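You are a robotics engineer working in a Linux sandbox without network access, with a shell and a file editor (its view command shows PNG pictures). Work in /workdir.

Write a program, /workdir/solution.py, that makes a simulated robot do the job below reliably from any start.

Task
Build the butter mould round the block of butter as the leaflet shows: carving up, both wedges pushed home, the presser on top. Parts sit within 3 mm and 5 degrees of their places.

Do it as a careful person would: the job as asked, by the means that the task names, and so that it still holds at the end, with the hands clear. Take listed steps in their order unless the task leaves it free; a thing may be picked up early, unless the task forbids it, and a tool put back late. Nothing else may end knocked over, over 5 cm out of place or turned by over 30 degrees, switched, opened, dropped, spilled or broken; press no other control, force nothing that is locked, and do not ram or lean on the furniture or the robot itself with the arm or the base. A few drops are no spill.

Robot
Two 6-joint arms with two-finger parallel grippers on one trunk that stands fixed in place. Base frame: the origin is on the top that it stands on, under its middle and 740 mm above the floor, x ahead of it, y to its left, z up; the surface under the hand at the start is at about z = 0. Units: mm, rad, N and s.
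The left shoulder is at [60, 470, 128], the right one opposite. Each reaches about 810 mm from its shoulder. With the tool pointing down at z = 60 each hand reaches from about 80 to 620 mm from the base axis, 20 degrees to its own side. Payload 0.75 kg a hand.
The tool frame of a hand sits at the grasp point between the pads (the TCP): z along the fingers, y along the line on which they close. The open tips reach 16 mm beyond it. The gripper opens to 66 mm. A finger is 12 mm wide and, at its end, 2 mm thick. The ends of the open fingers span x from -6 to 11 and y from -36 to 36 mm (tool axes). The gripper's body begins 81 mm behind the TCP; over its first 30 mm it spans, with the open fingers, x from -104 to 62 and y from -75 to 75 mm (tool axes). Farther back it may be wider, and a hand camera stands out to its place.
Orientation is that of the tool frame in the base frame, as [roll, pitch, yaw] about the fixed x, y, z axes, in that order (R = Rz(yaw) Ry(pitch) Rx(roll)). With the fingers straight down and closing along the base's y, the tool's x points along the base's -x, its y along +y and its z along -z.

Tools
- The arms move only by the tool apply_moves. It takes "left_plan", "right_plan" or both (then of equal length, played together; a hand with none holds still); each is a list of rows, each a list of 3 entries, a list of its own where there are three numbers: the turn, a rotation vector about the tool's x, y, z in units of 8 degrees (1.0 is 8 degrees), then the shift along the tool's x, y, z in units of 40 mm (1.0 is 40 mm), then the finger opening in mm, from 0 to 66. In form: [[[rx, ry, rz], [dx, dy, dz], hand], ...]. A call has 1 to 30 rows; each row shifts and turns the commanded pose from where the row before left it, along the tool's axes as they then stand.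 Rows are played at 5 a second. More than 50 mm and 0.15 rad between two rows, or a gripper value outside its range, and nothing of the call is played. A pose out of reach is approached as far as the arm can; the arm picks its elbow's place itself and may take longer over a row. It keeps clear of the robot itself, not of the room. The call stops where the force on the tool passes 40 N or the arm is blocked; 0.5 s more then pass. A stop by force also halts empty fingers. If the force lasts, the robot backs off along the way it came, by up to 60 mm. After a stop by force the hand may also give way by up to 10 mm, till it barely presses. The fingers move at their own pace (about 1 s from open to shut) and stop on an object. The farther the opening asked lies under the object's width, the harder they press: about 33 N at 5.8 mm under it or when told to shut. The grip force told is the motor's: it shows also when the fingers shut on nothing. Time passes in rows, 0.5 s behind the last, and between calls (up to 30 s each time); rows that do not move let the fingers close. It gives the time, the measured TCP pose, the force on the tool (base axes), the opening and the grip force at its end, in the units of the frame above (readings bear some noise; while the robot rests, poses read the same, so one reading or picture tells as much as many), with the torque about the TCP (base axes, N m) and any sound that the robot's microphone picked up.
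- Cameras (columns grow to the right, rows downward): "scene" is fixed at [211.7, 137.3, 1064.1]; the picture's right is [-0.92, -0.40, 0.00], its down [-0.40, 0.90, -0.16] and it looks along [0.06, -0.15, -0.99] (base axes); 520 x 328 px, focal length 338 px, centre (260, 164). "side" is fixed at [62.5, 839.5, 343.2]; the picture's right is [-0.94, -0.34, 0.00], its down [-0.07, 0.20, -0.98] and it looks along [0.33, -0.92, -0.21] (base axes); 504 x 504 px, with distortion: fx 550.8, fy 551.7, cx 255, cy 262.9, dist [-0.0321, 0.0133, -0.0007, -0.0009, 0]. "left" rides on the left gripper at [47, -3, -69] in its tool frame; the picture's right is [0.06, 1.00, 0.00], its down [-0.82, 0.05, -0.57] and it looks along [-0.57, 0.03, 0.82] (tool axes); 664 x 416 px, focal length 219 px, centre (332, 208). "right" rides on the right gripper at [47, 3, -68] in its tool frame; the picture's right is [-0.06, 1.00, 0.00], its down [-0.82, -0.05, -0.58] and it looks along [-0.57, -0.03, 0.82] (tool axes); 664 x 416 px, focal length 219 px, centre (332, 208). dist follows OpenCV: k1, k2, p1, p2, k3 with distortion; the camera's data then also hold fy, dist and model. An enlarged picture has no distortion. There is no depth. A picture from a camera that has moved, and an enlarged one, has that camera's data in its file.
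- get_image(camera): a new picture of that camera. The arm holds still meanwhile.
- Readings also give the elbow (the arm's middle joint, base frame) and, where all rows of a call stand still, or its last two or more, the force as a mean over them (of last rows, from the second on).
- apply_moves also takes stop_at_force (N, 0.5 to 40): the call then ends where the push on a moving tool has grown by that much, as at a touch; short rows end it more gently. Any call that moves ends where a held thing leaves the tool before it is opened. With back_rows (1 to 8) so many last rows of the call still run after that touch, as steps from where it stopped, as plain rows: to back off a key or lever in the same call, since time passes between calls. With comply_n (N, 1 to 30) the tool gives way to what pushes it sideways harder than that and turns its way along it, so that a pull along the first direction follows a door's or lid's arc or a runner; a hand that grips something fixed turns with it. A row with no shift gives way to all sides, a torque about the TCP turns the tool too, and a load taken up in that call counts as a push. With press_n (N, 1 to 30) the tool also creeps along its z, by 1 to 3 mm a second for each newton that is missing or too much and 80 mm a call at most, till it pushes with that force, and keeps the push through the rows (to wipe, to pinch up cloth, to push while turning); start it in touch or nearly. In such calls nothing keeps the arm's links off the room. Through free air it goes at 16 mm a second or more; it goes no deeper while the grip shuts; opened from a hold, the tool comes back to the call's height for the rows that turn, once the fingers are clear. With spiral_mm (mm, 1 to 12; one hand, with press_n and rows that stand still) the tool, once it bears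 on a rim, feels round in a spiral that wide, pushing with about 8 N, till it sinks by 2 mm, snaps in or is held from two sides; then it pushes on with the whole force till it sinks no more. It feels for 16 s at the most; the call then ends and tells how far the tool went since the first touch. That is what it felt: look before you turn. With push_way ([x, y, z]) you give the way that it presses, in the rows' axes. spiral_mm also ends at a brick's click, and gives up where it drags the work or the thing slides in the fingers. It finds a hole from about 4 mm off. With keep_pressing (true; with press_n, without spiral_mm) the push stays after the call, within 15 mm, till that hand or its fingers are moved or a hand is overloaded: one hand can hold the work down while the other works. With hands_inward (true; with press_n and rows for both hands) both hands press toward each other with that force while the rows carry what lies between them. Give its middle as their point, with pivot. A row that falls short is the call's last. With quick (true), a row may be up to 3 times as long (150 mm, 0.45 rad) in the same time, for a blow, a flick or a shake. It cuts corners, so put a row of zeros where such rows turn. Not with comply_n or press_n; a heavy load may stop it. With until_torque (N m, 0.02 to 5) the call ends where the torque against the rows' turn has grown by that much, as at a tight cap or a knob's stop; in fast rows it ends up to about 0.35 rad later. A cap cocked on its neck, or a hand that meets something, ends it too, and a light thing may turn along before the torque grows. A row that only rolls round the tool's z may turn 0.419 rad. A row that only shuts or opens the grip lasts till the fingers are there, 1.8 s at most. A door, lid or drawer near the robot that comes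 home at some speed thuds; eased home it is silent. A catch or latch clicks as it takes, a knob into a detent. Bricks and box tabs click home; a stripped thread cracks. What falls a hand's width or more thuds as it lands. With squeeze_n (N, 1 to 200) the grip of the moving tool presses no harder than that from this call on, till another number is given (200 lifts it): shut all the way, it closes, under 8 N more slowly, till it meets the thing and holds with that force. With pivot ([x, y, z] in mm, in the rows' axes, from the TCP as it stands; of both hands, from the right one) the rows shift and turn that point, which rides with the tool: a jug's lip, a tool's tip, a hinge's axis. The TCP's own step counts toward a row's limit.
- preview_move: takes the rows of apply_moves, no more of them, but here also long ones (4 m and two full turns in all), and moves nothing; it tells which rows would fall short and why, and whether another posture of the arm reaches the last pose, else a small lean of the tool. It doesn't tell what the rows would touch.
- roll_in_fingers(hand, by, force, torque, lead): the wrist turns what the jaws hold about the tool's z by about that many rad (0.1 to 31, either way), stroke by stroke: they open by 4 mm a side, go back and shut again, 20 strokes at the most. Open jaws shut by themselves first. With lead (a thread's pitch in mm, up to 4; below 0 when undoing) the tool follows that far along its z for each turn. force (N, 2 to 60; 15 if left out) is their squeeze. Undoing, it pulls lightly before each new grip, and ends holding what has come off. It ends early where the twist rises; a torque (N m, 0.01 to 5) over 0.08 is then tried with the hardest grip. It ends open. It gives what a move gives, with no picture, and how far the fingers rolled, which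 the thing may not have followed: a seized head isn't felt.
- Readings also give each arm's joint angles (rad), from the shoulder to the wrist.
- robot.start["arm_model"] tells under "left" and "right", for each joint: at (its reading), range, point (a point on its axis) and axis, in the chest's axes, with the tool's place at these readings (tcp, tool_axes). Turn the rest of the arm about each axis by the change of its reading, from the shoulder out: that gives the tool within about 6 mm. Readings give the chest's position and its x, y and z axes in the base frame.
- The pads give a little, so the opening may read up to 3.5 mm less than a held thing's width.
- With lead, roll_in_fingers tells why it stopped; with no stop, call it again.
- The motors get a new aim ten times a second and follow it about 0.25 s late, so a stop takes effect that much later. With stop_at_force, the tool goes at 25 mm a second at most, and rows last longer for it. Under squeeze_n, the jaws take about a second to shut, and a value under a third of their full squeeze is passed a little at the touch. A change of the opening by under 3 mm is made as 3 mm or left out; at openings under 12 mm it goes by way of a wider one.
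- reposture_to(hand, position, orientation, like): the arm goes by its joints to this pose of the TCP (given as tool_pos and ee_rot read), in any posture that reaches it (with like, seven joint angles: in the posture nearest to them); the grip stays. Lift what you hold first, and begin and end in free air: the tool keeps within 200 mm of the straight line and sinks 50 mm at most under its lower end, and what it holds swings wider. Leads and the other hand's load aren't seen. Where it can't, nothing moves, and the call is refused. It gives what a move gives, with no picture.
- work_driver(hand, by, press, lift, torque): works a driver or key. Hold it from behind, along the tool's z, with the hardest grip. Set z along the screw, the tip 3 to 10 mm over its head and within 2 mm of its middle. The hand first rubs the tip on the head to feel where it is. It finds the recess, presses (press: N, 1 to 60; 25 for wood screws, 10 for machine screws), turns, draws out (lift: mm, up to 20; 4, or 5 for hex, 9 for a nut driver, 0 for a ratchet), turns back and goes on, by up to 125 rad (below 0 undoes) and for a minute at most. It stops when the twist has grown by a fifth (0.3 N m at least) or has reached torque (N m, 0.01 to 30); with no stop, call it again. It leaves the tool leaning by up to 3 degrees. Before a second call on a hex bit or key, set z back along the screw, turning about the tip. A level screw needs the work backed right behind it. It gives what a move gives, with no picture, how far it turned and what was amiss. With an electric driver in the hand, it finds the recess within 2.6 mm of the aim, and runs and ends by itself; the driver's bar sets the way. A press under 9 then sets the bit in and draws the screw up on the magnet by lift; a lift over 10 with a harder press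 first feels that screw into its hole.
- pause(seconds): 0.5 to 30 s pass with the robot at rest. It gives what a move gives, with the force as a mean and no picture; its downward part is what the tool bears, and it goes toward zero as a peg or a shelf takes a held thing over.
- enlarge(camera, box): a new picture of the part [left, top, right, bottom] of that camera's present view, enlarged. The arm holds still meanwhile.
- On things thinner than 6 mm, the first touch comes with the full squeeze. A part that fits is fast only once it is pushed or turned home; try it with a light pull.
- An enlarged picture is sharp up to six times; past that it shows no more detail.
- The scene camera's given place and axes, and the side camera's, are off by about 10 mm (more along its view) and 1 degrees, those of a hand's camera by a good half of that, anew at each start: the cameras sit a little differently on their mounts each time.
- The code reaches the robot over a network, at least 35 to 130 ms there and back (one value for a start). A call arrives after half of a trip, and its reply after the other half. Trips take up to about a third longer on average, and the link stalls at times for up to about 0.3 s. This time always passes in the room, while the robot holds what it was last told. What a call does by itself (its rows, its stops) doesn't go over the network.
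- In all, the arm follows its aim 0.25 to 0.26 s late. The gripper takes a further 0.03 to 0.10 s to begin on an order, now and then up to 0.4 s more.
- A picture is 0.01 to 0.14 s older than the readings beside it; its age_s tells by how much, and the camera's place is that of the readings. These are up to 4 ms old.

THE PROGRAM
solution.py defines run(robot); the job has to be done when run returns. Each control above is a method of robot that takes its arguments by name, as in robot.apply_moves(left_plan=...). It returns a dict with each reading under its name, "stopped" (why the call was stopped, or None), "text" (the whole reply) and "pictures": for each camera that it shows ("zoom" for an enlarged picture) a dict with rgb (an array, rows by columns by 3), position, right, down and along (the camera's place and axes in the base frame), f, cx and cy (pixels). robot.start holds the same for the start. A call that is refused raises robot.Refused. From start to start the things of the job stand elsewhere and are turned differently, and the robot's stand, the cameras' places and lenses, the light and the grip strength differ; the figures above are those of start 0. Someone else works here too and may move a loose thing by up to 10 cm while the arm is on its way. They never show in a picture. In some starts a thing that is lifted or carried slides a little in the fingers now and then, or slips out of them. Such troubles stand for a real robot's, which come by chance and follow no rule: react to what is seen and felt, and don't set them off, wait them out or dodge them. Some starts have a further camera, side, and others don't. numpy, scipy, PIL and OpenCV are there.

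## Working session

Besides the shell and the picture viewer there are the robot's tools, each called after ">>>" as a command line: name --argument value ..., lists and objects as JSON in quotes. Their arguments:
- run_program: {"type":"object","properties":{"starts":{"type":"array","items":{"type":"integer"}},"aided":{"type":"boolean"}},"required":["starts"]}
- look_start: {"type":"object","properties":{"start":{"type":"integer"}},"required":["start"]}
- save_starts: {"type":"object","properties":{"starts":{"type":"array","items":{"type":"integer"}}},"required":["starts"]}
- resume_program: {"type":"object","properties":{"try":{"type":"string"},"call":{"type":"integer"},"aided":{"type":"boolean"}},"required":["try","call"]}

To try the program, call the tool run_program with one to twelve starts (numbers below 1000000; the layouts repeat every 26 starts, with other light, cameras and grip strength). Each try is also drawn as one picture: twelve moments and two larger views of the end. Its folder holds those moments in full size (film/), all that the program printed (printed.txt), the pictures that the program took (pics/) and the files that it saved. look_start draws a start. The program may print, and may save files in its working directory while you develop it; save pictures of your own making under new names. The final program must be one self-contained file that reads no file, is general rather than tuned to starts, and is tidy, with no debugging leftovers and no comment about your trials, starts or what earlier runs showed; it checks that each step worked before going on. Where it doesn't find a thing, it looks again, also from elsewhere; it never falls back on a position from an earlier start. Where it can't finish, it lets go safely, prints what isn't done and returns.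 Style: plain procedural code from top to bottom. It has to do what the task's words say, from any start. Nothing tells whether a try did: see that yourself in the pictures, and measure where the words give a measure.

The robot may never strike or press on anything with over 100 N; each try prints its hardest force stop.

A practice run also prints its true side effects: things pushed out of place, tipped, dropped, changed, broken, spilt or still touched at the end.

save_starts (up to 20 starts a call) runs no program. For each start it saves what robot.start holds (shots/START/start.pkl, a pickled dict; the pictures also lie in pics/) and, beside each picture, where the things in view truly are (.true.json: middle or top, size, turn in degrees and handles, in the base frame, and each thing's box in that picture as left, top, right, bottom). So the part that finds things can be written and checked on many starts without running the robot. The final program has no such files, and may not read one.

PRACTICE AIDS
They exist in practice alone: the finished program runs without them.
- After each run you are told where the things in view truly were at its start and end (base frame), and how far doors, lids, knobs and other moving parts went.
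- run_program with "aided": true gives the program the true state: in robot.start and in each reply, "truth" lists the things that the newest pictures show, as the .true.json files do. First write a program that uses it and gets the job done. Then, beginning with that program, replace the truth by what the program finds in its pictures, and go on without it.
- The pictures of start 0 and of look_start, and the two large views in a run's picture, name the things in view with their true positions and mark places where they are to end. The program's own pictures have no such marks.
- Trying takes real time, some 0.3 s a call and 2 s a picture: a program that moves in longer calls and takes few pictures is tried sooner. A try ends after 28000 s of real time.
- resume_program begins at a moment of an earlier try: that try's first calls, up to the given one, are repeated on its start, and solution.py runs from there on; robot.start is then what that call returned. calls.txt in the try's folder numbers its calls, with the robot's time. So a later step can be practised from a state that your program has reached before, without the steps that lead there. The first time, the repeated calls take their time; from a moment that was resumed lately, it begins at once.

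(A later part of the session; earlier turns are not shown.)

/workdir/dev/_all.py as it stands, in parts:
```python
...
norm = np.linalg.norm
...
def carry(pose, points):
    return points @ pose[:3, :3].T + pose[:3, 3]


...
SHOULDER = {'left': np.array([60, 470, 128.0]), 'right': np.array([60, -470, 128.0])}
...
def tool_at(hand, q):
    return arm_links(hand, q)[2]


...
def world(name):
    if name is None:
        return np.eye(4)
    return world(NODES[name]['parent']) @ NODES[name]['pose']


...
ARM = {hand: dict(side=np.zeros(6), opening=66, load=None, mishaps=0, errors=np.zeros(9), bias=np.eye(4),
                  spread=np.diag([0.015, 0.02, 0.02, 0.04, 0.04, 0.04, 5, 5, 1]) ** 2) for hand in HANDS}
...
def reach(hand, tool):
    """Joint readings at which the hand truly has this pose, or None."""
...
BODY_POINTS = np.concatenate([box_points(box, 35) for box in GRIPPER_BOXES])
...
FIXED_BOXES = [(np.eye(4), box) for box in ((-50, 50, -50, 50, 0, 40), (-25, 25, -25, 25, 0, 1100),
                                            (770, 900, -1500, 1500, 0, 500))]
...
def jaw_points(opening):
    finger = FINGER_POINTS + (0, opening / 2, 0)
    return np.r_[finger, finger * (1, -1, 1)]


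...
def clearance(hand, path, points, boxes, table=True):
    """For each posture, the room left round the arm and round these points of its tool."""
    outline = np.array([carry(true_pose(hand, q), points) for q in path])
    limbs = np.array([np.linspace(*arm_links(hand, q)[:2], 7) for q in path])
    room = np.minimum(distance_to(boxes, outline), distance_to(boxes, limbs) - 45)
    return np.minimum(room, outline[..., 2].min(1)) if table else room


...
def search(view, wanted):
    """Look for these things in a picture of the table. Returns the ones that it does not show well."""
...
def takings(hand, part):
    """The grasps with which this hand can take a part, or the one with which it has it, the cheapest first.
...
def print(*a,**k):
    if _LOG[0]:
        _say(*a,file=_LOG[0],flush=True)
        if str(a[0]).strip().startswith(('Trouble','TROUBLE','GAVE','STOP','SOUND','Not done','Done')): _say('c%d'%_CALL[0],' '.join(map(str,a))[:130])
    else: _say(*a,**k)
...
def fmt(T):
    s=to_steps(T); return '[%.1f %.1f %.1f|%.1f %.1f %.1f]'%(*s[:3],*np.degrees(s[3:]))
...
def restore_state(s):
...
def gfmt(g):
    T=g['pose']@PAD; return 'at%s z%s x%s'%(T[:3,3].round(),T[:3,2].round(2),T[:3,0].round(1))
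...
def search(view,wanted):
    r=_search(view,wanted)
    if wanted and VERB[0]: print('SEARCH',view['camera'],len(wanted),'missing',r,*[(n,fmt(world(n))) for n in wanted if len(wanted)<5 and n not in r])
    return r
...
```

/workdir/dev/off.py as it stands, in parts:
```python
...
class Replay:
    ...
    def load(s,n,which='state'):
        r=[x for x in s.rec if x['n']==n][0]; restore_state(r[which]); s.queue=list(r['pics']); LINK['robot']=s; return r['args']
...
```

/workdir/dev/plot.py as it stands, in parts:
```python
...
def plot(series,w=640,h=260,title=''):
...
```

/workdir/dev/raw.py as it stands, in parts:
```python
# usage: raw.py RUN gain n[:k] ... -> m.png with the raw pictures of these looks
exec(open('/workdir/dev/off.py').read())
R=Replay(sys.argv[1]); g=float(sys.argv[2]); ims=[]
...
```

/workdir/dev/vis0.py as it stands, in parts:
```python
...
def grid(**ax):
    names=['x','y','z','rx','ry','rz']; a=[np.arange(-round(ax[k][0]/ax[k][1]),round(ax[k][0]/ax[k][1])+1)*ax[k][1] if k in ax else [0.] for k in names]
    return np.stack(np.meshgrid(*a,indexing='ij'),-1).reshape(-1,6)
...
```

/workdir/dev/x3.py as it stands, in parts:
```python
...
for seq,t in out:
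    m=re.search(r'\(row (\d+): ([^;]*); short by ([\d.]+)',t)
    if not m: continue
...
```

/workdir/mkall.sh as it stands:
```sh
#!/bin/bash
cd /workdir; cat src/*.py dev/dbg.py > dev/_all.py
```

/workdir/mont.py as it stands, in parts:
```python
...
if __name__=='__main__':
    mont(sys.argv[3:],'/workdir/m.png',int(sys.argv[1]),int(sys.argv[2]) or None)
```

>>> run_program --starts '[5]' --aided true

```text
start 5: the program ran to its end; ended at 110 s after 902 calls; force stops 0; side effects: none; picture: runs/039_start5/film.png
truly, at the start (base frame, mm): butter mould bed middle [257.0, 56.0, 32.0], turned -78.0 degrees; carved wheat plate middle [240.0, 285.0, 8.0], turned 49.0 degrees; block of cold butter middle [226.0, 490.0, 28.0], turned -132.0 degrees; grooved side board middle [409.0, 255.0, 61.0], turned -79.0 degrees; grooved side board middle [460.0, 264.0, 61.0], turned -79.0 degrees; end board middle [378.0, -137.0, 48.0], turned 10.0 degrees; end board middle [429.0, -128.0, 48.0], turned 10.0 degrees; wedge middle [401.0, -235.0, 57.0], turned -88.0 degrees; tie bar middle [573.0, -169.0, 8.0], turned -88.0 degrees; wedge middle [403.0, -297.0, 57.0], turned -88.0 degrees; tie bar middle [149.0, -132.0, 8.0], turned -17.0 degrees; presser middle [283.0, -308.0, 30.0], turned 97.0 degrees; long drying block middle [434.0, 259.0, 12.0], turned -79.0 degrees; wedge block middle [402.0, -266.0, 18.0], turned -88.0 degrees; leaflet middle [615.0, 161.0, 133.0], turned -90.0 degrees; short drying block middle [403.0, -132.0, 12.0], turned -80.0 degrees
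truly, at the end (base frame, mm): butter mould bed middle [257.0, 56.0, 32.0], turned -78.0 degrees; carved wheat plate middle [240.0, 285.0, 8.0], turned 49.0 degrees; block of cold butter middle [226.0, 490.0, 28.0], turned -132.0 degrees; grooved side board middle [409.0, 255.0, 61.0], turned -79.0 degrees; grooved side board middle [460.0, 264.0, 61.0], turned -79.0 degrees; end board middle [378.0, -137.0, 48.0], turned 10.0 degrees; end board middle [429.0, -128.0, 48.0], turned 10.0 degrees; wedge middle [401.0, -235.0, 57.0], turned -88.0 degrees; tie bar middle [573.0, -169.0, 8.0], turned -88.0 degrees; wedge middle [403.0, -297.0, 57.0], turned -88.0 degrees; tie bar middle [149.0, -132.0, 8.0], turned -17.0 degrees; presser middle [283.0, -308.0, 30.0], turned 97.0 degrees; butter slab middle [271.0, 470.0, 3.0], turned -100.0 degrees; long drying block middle [434.0, 259.0, 12.0], turned -79.0 degrees; wedge block middle [402.0, -266.0, 18.0], turned -88.0 degrees
```

```bash
cd /workdir; ./mkall.sh; cat > /tmp/pv.py <<'EOF'
exec(open('/workdir/dev/off.py').read())
import re,collections
D=pickle.load(open('/workdir/runs/039_start5/prev.pkl','rb'))
print(collections.Counter(re.sub(r'-?[\d.]+','#',d[3])[:230] for d in D).most_common(6))
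EOF
python3 /tmp/pv.py
```

```text
[('every row is in reach', 701), ("left hand would fall short: row # (row #: the arm would meet the robot's body; short by # mm and # rad; no clear posture reaches the last pose from here; it does with the tool turned by [#, #, #] rad about the base axes)", 108), ("left hand would fall short: row # (row #: the arm would meet the robot's body; short by # mm and # rad; no clear posture reaches the last pose from here)", 55), ("left hand would fall short: row #, # (row #: the arm would meet the robot's body; short by # mm and # rad; no clear posture reaches the last pose from here)", 33), ("left hand would fall short: row #, # (row #: the arm would meet the robot's body; short by # mm and # rad; no clear posture reaches the last pose from here; it does with the tool turned by [#, #, #] rad about the base axes)", 2), ("left hand would fall short: row # (row #: the arm would meet the robot's body; short by # mm and # rad; another posture of the arm reaches the last pose)", 1)]
```

```bash
cd /workdir; cat > /tmp/pv.py <<'EOF'
exec(open('/workdir/dev/off.py').read())
import re,collections
D=pickle.load(open('/workdir/runs/039_start5/prev.pkl','rb'))
bad=np.array(['short' in d[3] for d in D]); short=np.array([float(re.search(r'short by ([\d.]+)',d[3]).group(1)) if b else 0 for d,b in zip(D,bad)])
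hand='left'
def cyl(P,r,h):
    a=norm(P[:,:2]-SHOULDER[hand][:2],axis=1)-r; b=P[:,2]-h
    return (np.hypot(np.maximum(a,0),np.maximum(b,0))+np.minimum(np.maximum(a,b),0)).min()
J=np.array([clearance(hand,[d[1]],jaw_points(d[2]),FIXED_BOXES,False)[0]+2 for d in D]); B=np.array([clearance(hand,[d[1]],BODY_POINTS,FIXED_BOXES)[0]-8 for d in D])
room=np.minimum(J,B)
for lo,hi in ((-99,0),(0,4),(4,8),(8,12),(12,20),(20,30),(30,50),(50,999)):
    m=(room>=lo)&(room<hi); print(lo,hi,m.sum(),bad[m].sum())
import matplotlib
matplotlib.use('Agg'); import matplotlib.pyplot as plt
fig,ax=plt.subplots(1,3,figsize=(15,5))
rz=lambda P:np.c_[norm(P[:,:2]-SHOULDER[hand][:2],axis=1),P[:,2]]
for k,(nm,pts) in enumerate((('jaws',lambda d:jaw_points(d[2])),('body',lambda d:BODY_POINTS))):
    A=np.concatenate([rz(carry(d[0],pts(d))) for d,b in zip(D,bad) if not b]); ax[k].plot(A[:,0],A[:,1],'g.',ms=1); ax[k].set_title(nm); ax[k].set_xlim(0,200); ax[k].grid()
t=np.array([rz(d[0][None,:3,3])[0] for d in D]); ax[2].scatter(t[:,0],t[:,1],c=np.where(bad,np.where(room>4,'r','orange'),'g'),s=10)
plt.savefig('/workdir/m.png',dpi=75)
EOF
python3 /tmp/pv.py
```

```text
-99 0 183 147
0 4 48 25
4 8 41 11
8 12 41 8
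12 20 87 8
20 30 99 0
30 50 181 0
50 999 220 0Traceback (most recent call last):
  File "/tmp/pv.py", line 13, in <module>
    import matplotlib
ModuleNotFoundError: No module named 'matplotlib'
```

```bash
cd /workdir; cat > /tmp/pv2.py <<'EOF'
exec(open('/tmp/pv.py').read().split('for lo,hi')[0])
rz=lambda P:np.c_[norm(P[:,:2]-SHOULDER[hand][:2],axis=1),P[:,2]]
JP=np.array([rz(carry(d[0],jaw_points(d[2]))) for d in D]); BP=np.array([rz(carry(d[0],BODY_POINTS)) for d in D])
print('min radius of allowed points by height')
for nm,P in (('jaw',JP),('body',BP)):
    A=P[~bad].reshape(-1,2); print(nm,[(z,int(A[(A[:,1]>=z)&(A[:,1]<z+15),0].min())) for z in range(0,240,15) if ((A[:,1]>=z)&(A[:,1]<z+15)).any()])
for i in np.flatnonzero(bad&(room>4)):
    T=D[i][0]; out=(T[:3,3]-SHOULDER[hand])*(1,1,0); out/=norm(out)
    print('room j%.0f b%.0f short %.0f op %.0f'%(J[i],B[i],short[i],D[i][2]),'tcp',rz(T[None,:3,3])[0],'base in tool %.0f deg'%np.degrees(np.arctan2(-out@T[:3,1],-out@T[:3,0])),'lean %.2f'%(out@T[:3,2]))
EOF
python3 /tmp/pv2.py
```

```text
min radius of allowed points by height
jaw [(0, 139), (15, 129), (30, 126), (45, 121), (60, 114), (75, 106), (90, 96), (105, 89), (120, 75), (135, 67), (150, 64), (165, 75), (180, 83), (195, 117)]
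body [(60, 108), (75, 110), (90, 78), (105, 71), (120, 40), (135, 30), (150, 31), (165, 30), (180, 25), (195, 28), (210, 17), (225, 30)]
room j13 b24 short 12 op 30 tcp [161.4  57.1] base in tool -76 deg lean -0.11
room j13 b13 short 22 op 30 tcp [160.6  63.9] base in tool 101 deg lean 0.03
room j16 b25 short 27 op 30 tcp [168.6  37.5] base in tool -85 deg lean -0.02
room j9 b18 short 12 op 30 tcp [162.6  50.3] base in tool 78 deg lean -0.02
room j24 b16 short 7 op 30 tcp [177.9  25.2] base in tool -75 deg lean -0.08
room j12 b34 short 16 op 30 tcp [155.8  61.6] base in tool 43 deg lean -0.09
room j15 b18 short 4 op 30 tcp [147.9  93.5] base in tool 85 deg lean -0.04
room j9 b34 short 16 op 30 tcp [151.3  69.9] base in tool -45 deg lean -0.09
room j5 b13 short 14 op 30 tcp [167.   35.2] base in tool -87 deg lean 0.08
room j6 b23 short 46 op 30 tcp [150.6  31.1] base in tool -129 deg lean -0.25
room j18 b23 short 5 op 30 tcp [162.   63.7] base in tool 87 deg lean -0.03
room j11 b19 short 22 op 30 tcp [172.4  33.4] base in tool -73 deg lean 0.00
room j8 b30 short 7 op 30 tcp [139.8  91.8] base in tool -101 deg lean -0.24
room j10 b9 short 21 op 30 tcp [150.1  80.2] base in tool -98 deg lean -0.04
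room j7 b32 short 14 op 30 tcp [154.3  52.4] base in tool 38 deg lean -0.01
room j4 b19 short 5 op 30 tcp [132.5  98.9] base in tool -36 deg lean -0.03
room j8 b31 short 7 op 30 tcp [154.1  52.3] base in tool -33 deg lean -0.01
room j10 b10 short 5 op 30 tcp [166.2  61.2] base in tool 79 deg lean 0.12
room j19 b16 short 7 op 30 tcp [184.3  58.9] base in tool -75 deg lean 0.25
room j12 b7 short 32 op 30 tcp [169.5  20.8] base in tool -82 deg lean -0.01
room j7 b5 short 25 op 30 tcp [154.7  73.2] base in tool 81 deg lean 0.11
room j5 b17 short 9 op 30 tcp [135.   96.4] base in tool 46 deg lean -0.03
room j9 b5 short 17 op 30 tcp [153.1  79.6] base in tool 70 deg lean 0.02
room j14 b6 short 29 op 30 tcp [176.5  20. ] base in tool 68 deg lean 0.00
room j8 b31 short 13 op 30 tcp [148.1  60.1] base in tool -39 deg lean -0.16
room j14 b31 short 32 op 30 tcp [158.5  41.4] base in tool 108 deg lean -0.22
room j13 b5 short 7 op 30 tcp [145.5  98.1] base in tool 53 deg lean 0.11
```

```bash
cd /workdir; cat > /tmp/pv2.py <<'EOF'
exec(open('/tmp/pv.py').read().split('J=np')[0])
rz=lambda P:np.c_[norm(P[:,:2]-SHOULDER[hand][:2],axis=1),P[:,2]]
J=np.array([clearance(hand,[d[1]],jaw_points(66),FIXED_BOXES,False)[0]+2 for d in D]); B=np.array([clearance(hand,[d[1]],BODY_POINTS,FIXED_BOXES)[0]-8 for d in D])
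room=np.minimum(J,B)
for lo,hi in ((-99,-10),(-10,-5),(-5,0),(0,4),(4,8),(8,12),(12,20),(20,999)):
    m=(room>=lo)&(room<hi); print(lo,hi,m.sum(),bad[m].sum())
for i in np.flatnonzero(bad&(room>2)):
    T=D[i][0]; out=(T[:3,3]-SHOULDER[hand])*(1,1,0); out/=norm(out)
    print('room j%.0f b%.0f short %.0f'%(J[i],B[i],short[i]),'tcp',rz(T[None,:3,3])[0],'base in tool %.0f deg'%np.degrees(np.arctan2(-out@T[:3,1],-out@T[:3,0])),'lean %.2f'%(out@T[:3,2]), 'bearing %.0f'%np.degrees(np.arctan2(out[1],out[0])))
for c in (74,126):
    restore_state(pickle.load(open(f'/workdir/runs/037_start187/state{c:03d}.pkl','rb')))
    print(fmt(world('butter')),ARM[hand]['errors'][6:])
    for g in takings(hand,'butter')[:3]:
        T=world('butter')@g['pose']; q=reach(hand,T); print(gfmt(g),'%.2f'%g['cost'],clearance(hand,[q],jaw_points(66),FIXED_BOXES,False)+2,clearance(hand,[q],BODY_POINTS,FIXED_BOXES)-8,'true-read',(T-tool_at(hand,q))[:3,3])
EOF
python3 /tmp/pv2.py; grep -A3 "PLAN.*butter" runs/037_start187/log.txt | tail -4 | cut -c1-150
```

```text
-99 -10 102 92
-10 -5 52 43
-5 0 64 44
0 4 49 17
4 8 42 3
8 12 33 0
12 20 81 0
20 999 477 0
room j6 b16 short 7 tcp [177.9  25.2] base in tool -75 deg lean -0.08 bearing -42
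room j5 b34 short 16 tcp [155.8  61.6] base in tool 43 deg lean -0.09 bearing 7
room j3 b16 short 9 tcp [179.1  29.4] base in tool -52 deg lean 0.00 bearing -26
room j3 b16 short 12 tcp [174.6  29.4] base in tool 47 deg lean -0.01 bearing 23
room j2 b23 short 5 tcp [162.   63.7] base in tool 87 deg lean -0.03 bearing -57
room j2 b23 short 6 tcp [157.4  67.6] base in tool -127 deg lean -0.08 bearing 8
room j3 b14 short 7 tcp [160.1  70.3] base in tool -123 deg lean 0.02 bearing 29
room j5 b31 short 7 tcp [154.1  52.3] base in tool -33 deg lean -0.01 bearing -13
room j3 b16 short 7 tcp [184.3  58.9] base in tool -75 deg lean 0.25 bearing 16
room j2 b8 short 15 tcp [150.   60.2] base in tool -143 deg lean -0.07 bearing 11
room j3 b5 short 7 tcp [156.   66.9] base in tool 139 deg lean 0.08 bearing -16
room j2 b24 short 18 tcp [154.8  76.3] base in tool 101 deg lean -0.15 bearing -35
[225.1 492.9 1.9|2.2 -2.0 -131.9] [-0.9  0.3 -0. ]
at[ 0. -0. 33.] z[ 0. -0. -1.] x[ 1.  0. -0.] 0.28 [7.8] [27.2] true-read [-3.8  3.2 -1.3]
at[ 0. -0. 33.] z[ 0.2 -0.  -1. ] x[1.  0.  0.2] 0.29 [16.9] [34.7] true-read [-4.7  3.  -1.5]
at[ 0. -0. 33.] z[ 0.2  0.  -1. ] x[-1.   0.  -0.2] 0.29 [10.8] [16.5] true-read [-4.7  3.1 -1.6]
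[225.6 492.6 3.0|2.8 -1.8 -132.1] [-0.8  0.3 -0. ]
at[ 0.  0. 33.] z[ 0. -0. -1.] x[ 1. -0. -0.] 0.21 [8.5] [27.8] true-read [-3.6  3.  -0.7]
at[ 0.  0. 33.] z[ 0.2 -0.  -1. ] x[ 1.  -0.   0.2] 0.29 [17.1] [35.5] true-read [-4.5  2.8 -0.9]
at[ 0.  0. 33.] z[ 0.2  0.  -1. ] x[-1.   0.  -0.2] 0.29 [10.5] [16.3] true-read [-4.5  2.9 -0.9]
PLAN c188 butter left 0.9 at[-0. -0. 33.] z[ 0.3 -0.  -0.9] x[ 0.9 -0.   0.3] 8s
  look013 c192  0.84 v0.84 l[-0.9 -0.5 -1.8|0.0 -0.1 0.0] go 1.5+6 5.2-5
  look014 c194  0.94 v0.94 go 1.0+0
  look015 c197  0.97 v0.97 go 1.8-0 1.3-0
```

```bash
cd /workdir && ls && wc -l src/* && cat build.sh && diff -r src bak/src_036 && echo same
```

```text
__pycache__
b0.jpg
b2.jpg
b3.jpg
b4.jpg
b5.jpg
bak
build.sh
dev
m.png
m1.png
mkall.sh
mont.py
pics
res.sh
runs
shots
solution.py
src
start0
  120 src/10_base.py
  189 src/20_shapes.py
  208 src/30_vision.py
  346 src/40_motion.py
  199 src/50_look.py
  374 src/60_survey.py
  284 src/70_plan.py
  334 src/80_work.py
 2054 total
#!/bin/bash
# usage: build.sh [extra files appended]
cd /workdir; cat src/*.py "$@" > solution.py; python3 -m py_compile solution.py && wc -l solution.py
same
```

```bash
cd /workdir && cat src/10_base* src/20_shapes*
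```

```text
"""Build the butter mould round the block of butter, in the leaflet's order.

Every thing is a small solid model. The cameras fit these models to the edges in their
pictures, which tells where things lie and where the hands truly are. One hand carries
a part, the other one watches, and the last millimetres are found by touch.
Units are mm and rad; a pose is a 4 x 4 matrix.
"""
import itertools

import cv2
import numpy as np
from scipy.linalg import block_diag
from scipy.spatial.transform import Rotation

inv = np.linalg.inv
norm = np.linalg.norm
RANDOM = np.random.default_rng(0)


# ---------------------------------------------------------------- poses

def frame(axes, origin=(0, 0, 0)):
    pose = np.eye(4)
    pose[:3, :3] = axes
    pose[:3, 3] = origin
    return pose


def shift(x=0, y=0, z=0):
    return np.array([[1, 0, 0, x], [0, 1, 0, y], [0, 0, 1, z], [0, 0, 0, 1.0]])


def rot_x(angle):
    c, s = np.cos(angle), np.sin(angle)
    return np.array([[1, 0, 0, 0], [0, c, -s, 0], [0, s, c, 0], [0, 0, 0, 1]])


def rot_y(angle):
    c, s = np.cos(angle), np.sin(angle)
    return np.array([[c, 0, s, 0], [0, 1, 0, 0], [-s, 0, c, 0], [0, 0, 0, 1]])


def rot_z(angle):
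    c, s = np.cos(angle), np.sin(angle)
    return np.array([[c, -s, 0, 0], [s, c, 0, 0], [0, 0, 1, 0], [0, 0, 0, 1]])


HALF_TURN = rot_z(np.pi)


def from_steps(steps):
    """The pose that a shift and a rotation vector (six numbers) lead to."""
    return frame(Rotation.from_rotvec(steps[3:]).as_matrix(), steps[:3])


def to_steps(pose):
    return np.r_[pose[:3, 3], Rotation.from_matrix(pose[:3, :3]).as_rotvec()]


def carry(pose, points):
    return points @ pose[:3, :3].T + pose[:3, 3]


def apart(a, b):
    """Distance and angle between two poses."""
    steps = to_steps(inv(a) @ b)
    return norm(steps[:3]), norm(steps[3:])


def between(a, b, mm, rad):
    """Evenly spaced poses from a (left out) to b."""
    steps = to_steps(inv(a) @ b)
    count = int(max(norm(steps[:3]) / mm, norm(steps[3:]) / rad)) + 1
    return [a @ from_steps(steps * k / count) for k in range(1, count + 1)]


def heading(pose):
    return np.arctan2(pose[1, 0], pose[0, 0])


# ---------------------------------------------------------------- the arms' geometry

HANDS = ('left', 'right')
OTHER = {'left': 'right', 'right': 'left'}
SENSE = {'left': -1, 'right': 1}
SHOULDER = {'left': np.array([60, 470, 128.0]), 'right': np.array([60, -470, 128.0])}
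UPPER_ARM, FOREARM, WRIST_TO_TOOL = np.array([60, 0, 300.0]), 300, 200
JOINT_LOW = np.array([-1.9, -1.7, 0.3, -2.6, 0.3, -3.02])
JOINT_HIGH = np.array([1.9, 1.18, 2.9, 2.6, 2.15, 3.02])


def arm_links(hand, q):
    """Elbow, wrist and tool pose for the six joint angles q."""
    sense = SENSE[hand]
    upper = rot_z(sense * q[0]) @ rot_y(q[1])
    lower = upper @ rot_y(q[2])
    elbow = SHOULDER[hand] + upper[:3, :3] @ UPPER_ARM
    wrist = elbow + FOREARM * lower[:3, 2]
    tool = lower @ rot_z(sense * q[3]) @ rot_y(q[4]) @ rot_z(sense * q[5])
    tool[:3, 3] = wrist + WRIST_TO_TOOL * tool[:3, 2]
    return elbow, wrist, tool


def tool_at(hand, q):
    return arm_links(hand, q)[2]


def joints_for(hand, tool):
    """Joint angles for a tool pose, elbow up; None where it is out of reach."""
    sense, upper = SENSE[hand], norm(UPPER_ARM)
    x, y, z = tool[:3, 3] - WRIST_TO_TOOL * tool[:3, 2] - SHOULDER[hand]
    cos = (x * x + y * y + z * z - upper ** 2 - FOREARM ** 2) / (2 * upper * FOREARM)
    if abs(cos) > 1:
        return None
    bend, crook = np.arccos(cos), np.arctan2(UPPER_ARM[0], UPPER_ARM[2])
    lean = np.arctan2(np.hypot(x, y), z) - np.arctan2(FOREARM * np.sin(bend), upper + FOREARM * cos)
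    swing = np.arctan2(y, x)
    m = (rot_z(swing) @ rot_y(lean + bend)).T @ tool
    return np.array([sense * swing, lean - crook, bend + crook, sense * np.arctan2(m[1, 2], m[0, 2]),
                     np.arccos(np.clip(m[2, 2], -1, 1)), sense * np.arctan2(m[2, 1], -m[2, 0])])


# ---------------------------------------------------------------- models of the things

COLOUR = {'table': (110, 128, 148), 'oak': (145, 112, 84), 'beech': (190, 164, 130), 'walnut': (88, 63, 52),
          'pin': (130, 100, 72), 'butter': (240, 223, 164), 'paper': (198, 184, 168), 'white': (214, 208, 203),
          'black': (45, 45, 45), 'hole': (33, 22, 18)}


def oblong(x0, x1, y0, y1, z):
    return np.array([[x0, y0, z], [x1, y0, z], [x1, y1, z], [x0, y1, z]], float)


def loft(low, high, stuff):
    """The convex solid between two outlines: its faces, edges and enclosing ball."""
    corners = np.r_[low, high]
    middle = corners.mean(0)
    low_next, high_next = np.roll(low, -1, 0), np.roll(high, -1, 0)
    lids = [np.cross(ring[1] - ring[0], ring[2] - ring[1]) for ring in (low, high)]
    normals = np.r_[np.cross(high_next - low, high - low_next), lids]
    on_face = np.r_[low, low[:1], high[:1]]
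    normals *= (np.sign(np.sum(normals * (on_face - middle), 1)) / norm(normals, axis=1))[:, None]
    edges = np.stack([np.r_[low, high, low], np.r_[low_next, high_next, high]], 1)
    return dict(normals=normals, offsets=np.sum(normals * on_face, 1), edges=edges, middle=middle,
                radius=norm(corners - middle, axis=1).max(), stuff=stuff)


def block(x0, x1, y0, y1, z0, z1, stuff):
    return loft(oblong(x0, x1, y0, y1, z0), oblong(x0, x1, y0, y1, z1), stuff)


def bevelled_foot(x, y):
    return loft(oblong(2.3 - x, x - 2.3, 2.3 - y, y - 2.3, 0), oblong(-x, x, -y, y, 4.5), 'beech')


def turned(x, outline, stuff, sides=12):
    """A round piece standing at x, from a list of (radius, height)."""
    angle = np.arange(sides) * 2 * np.pi / sides
    rings = [np.c_[x + r * np.cos(angle), r * np.sin(angle), np.full(sides, z)] for r, z in outline]
    return [loft(low, high, stuff) for low, high in zip(rings, rings[1:])]


def rounded(x, y, height, radius, stuff):
    """A block with all its edges rounded off."""
    arc = np.radians([15, 45, 75])
    out, up = np.array([np.cos(arc), np.sin(arc)]) / np.cos(arc[0])
    rings = []
    for wide, z in zip(np.r_[out[::-1], out], np.r_[radius * (1 - up[::-1]), height - radius * (1 - up)]):
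        ring = np.c_[x + radius * (wide * out - 1), y + radius * (wide * up - 1), np.full(3, z)]
        ring = np.r_[ring, ring[::-1] * (-1, 1, 1)]
        rings.append(np.r_[ring, ring * (-1, -1, 1)])
    return [loft(low, high, stuff) for low, high in zip(rings, rings[1:])]


def butter(width):
    """The butter, which is narrower while it is gripped."""
    return rounded(56, width / 2, 44, 4.2, 'butter')


def rack(x, y, height, slot):
    """A block with two dark slots in its top."""
    return [block(-x, x, -y, y, 0, height, 'walnut')] + mirrored([block(*slot, 8, height + 0.02, 'hole')], -1, -1)


def mirrored(solids, x, y):
    """The solids together with their image under x -> x * sign, y -> y * sign."""
    signs = np.array([x, y, 1.0])
    return solids + [dict(solid, **{key: solid[key] * signs for key in ('normals', 'edges', 'middle')})
                     for solid in solids]


BED_QUARTER = [block(90.35, 105, 29.7, 42.3, 0, 18, 'oak'), block(13, 20, 44, 66, 18, 60, 'oak'),
               loft(oblong(13, 20, 44, 66, 60), oblong(15, 20, 44, 66, 64), 'oak')]
BED_HALF = mirrored(BED_QUARTER, -1, 1) + turned(35, [(4, 18), (4, 24), (2.75, 26)], 'beech') + [
    block(-105, 105, 42.3, 66, 0, 18, 'oak'), block(-90.35, 90.35, 29.7, 42.3, 0, 12, 'oak'),
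    loft(oblong(-13, 13, 48, 66, 18), oblong(-13, 13, 53, 66, 60), 'oak'),
    loft(oblong(-13, 13, 53, 66, 60), oblong(-13, 13, 56, 66, 64), 'oak')]
SIDE_END = [block(70.4, 90, -6, 6, 4.5, 85, 'beech'), block(59.6, 70.4, -1, 6, 4.5, 85, 'beech')] + turned(
    80.3, [(3.5, 85), (3.5, 103), (2.25, 105)], 'pin')
WEDGE_OUTLINES = [oblong(-x, x, -y, y, z)
                  for x, y, z in ((10, 3, 0), (12, 3.23, 4), (12, 6.5, 60), (12, 6.5, 95), (10, 4.5, 97))]

# Each model has its origin in the middle of its foot, x along its length and z up.
SOLIDS = {
    'bed': [block(-105, 105, -29.7, 29.7, 0, 18, 'oak')] + mirrored(BED_HALF, -1, -1),
    'plate': [block(-59, 59, -29, 29, 0, 15, 'beech')],
    'butter': butter(53),
    'side board': [block(-59.6, 59.6, -6, 6, 4.5, 85, 'beech'), bevelled_foot(90, 6)] + mirrored(SIDE_END, -1, 1),
    'end board': [block(-34.5, 34.5, -5, 5, 4.5, 79, 'beech'), bevelled_foot(34.5, 5)],
    'wedge': [loft(low, high, 'walnut') for low, high in zip(WEDGE_OUTLINES, WEDGE_OUTLINES[1:])],
    'tie bar': [block(-50, 50, -8, 8, 0, 15, 'walnut')]
    + mirrored(turned(36, [(4.3, 14), (4.3, 15.02)], 'hole'), -1, 1),
    'presser': [block(-58.5, 58.5, -29, 29, 0, 12, 'beech')]
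    + turned(0, [(11, 12), (11, 38), (16.2, 41), (16.2, 55), (11.2, 60)], 'beech', 16),
    'leaflet': [loft(oblong(-210, 210, -96.7, -96.6, 5.5), oblong(-210, 210, 56, 56.1, 264), 'paper')],
    'slab': [block(-75, 75, -42, 42, 0, 6, 'white')],
    'long rack': rack(103.5, 45, 24, (-90.8, 90.8, 19.3, 32.7)),
    'short rack': rack(47.5, 44, 24, (-35.3, 35.3, 20.3, 31.7)),
    'wedge rack': rack(62, 23, 36, (18.2, 43.8, -5.2, 5.2)),
}

# Plain boxes round each thing, to keep clear of.
BOXES = {
    'bed': [(-105, 105, -66, 66, 0, 18), (-20, 20, 44, 66, 0, 64), (-20, 20, -66, -44, 0, 64),
            (-39, 39, -4, 4, 0, 26)],
    'side board': [(-90, 90, -6, 6, 0, 85), (76.8, 83.8, -3.5, 3.5, 85, 105), (-83.8, -76.8, -3.5, 3.5, 85, 105)],
    'presser': [(-58.5, 58.5, -29, 29, 0, 12), (-11, 11, -11, 11, 12, 38), (-16, 16, -16, 16, 38, 60)],
    'leaflet': [(-210, 210, 21 * step - 96, 96, 0, 38 * step + 38) for step in range(7)],
}
for key, solids in SOLIDS.items():
    corners = np.concatenate([solid['edges'][:, 0] for solid in solids])
    BOXES.setdefault(key, [tuple(np.c_[corners.min(0), corners.max(0)].ravel())])

# A hand, in the tool's axes. A finger is a row of outlines, measured from its own jaw.
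PAD = shift(3.5, 0, 13)
FINGER_OUTLINES = [oblong(-1.5, 8.4, -0.15, 1.45, 16), oblong(-16.55, 16.55, 4.06, 19.6, -25),
                   oblong(-27, 27, 7, 30, -58), oblong(-22, 22, 7, 30, -81)]
FINGER = [loft(FINGER_OUTLINES[1], FINGER_OUTLINES[0], 'black'),
          dict(loft(FINGER_OUTLINES[2], FINGER_OUTLINES[1], 'black'), edges=np.zeros((0, 2, 3)))]
GRIPPER_BOXES = [(-30, 25, -75, 75, -112, -81), (38, 64, -14, 14, -108, -76), (-45, 30, -32, 32, -230, -112),
                 (-108, -45, -26, 26, -162, -105)]
GRIPPER = [block(*box, 'black') for box in GRIPPER_BOXES]


# ---------------------------------------------------------------- the picture of the world

# Each node is a thing, a hand or a camera, with its pose in its parent (None: the robot's base).
NODES = {}
NOWHERE = shift(z=-2000) @ rot_z(-np.pi / 2)


def kind(name):
    return name.rstrip(' 12')


def put(name, parent, pose, solids=None):
    if solids is None:
        solids = SOLIDS.get(kind(name), ())
    NODES[name] = dict(parent=parent, pose=pose, home=pose, origin=NOWHERE, solids=solids)


def world(name):
    if name is None:
        return np.eye(4)
    return world(NODES[name]['parent']) @ NODES[name]['pose']


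def attach(name, parent, pose=None):
    """Let a node ride with another one, from where it is or from the given place in the world."""
    NODES[name].update(pose=inv(world(parent)) @ (world(name) if pose is None else pose), parent=parent)


def move_node(name, pose):
    attach(name, NODES[name]['parent'], pose)


def set_poses(poses):
    for name, pose in poses.items():
        NODES[name]['pose'] = pose


def rides_on(name, carrier):
    while name is not None and name != carrier:
        name = NODES[name]['parent']
    return name is not None


def things(carrier=None):
    """The things on the table, or a carrier with the things that ride on it."""
    if carrier is not None:
        return [name for name in NODES if kind(name) in BOXES and rides_on(name, carrier)]
    return [name for name in NODES if kind(name) in BOXES and not any(rides_on(name, hand) for hand in HANDS)]


def corners_of(names):
    return np.concatenate([carry(world(name), np.array(list(itertools.product(box[:2], box[2:4], box[4:]))))
                           for name in names for box in BOXES[kind(name)]])


def own_middle(name):
    return np.reshape(BOXES[kind(name)][0], (3, 2)).mean(1)


def middle_of(name):
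    return carry(world(name), own_middle(name))


def foot_of(name):
    return oblong(*BOXES[kind(name)][0][:4], 0)
```

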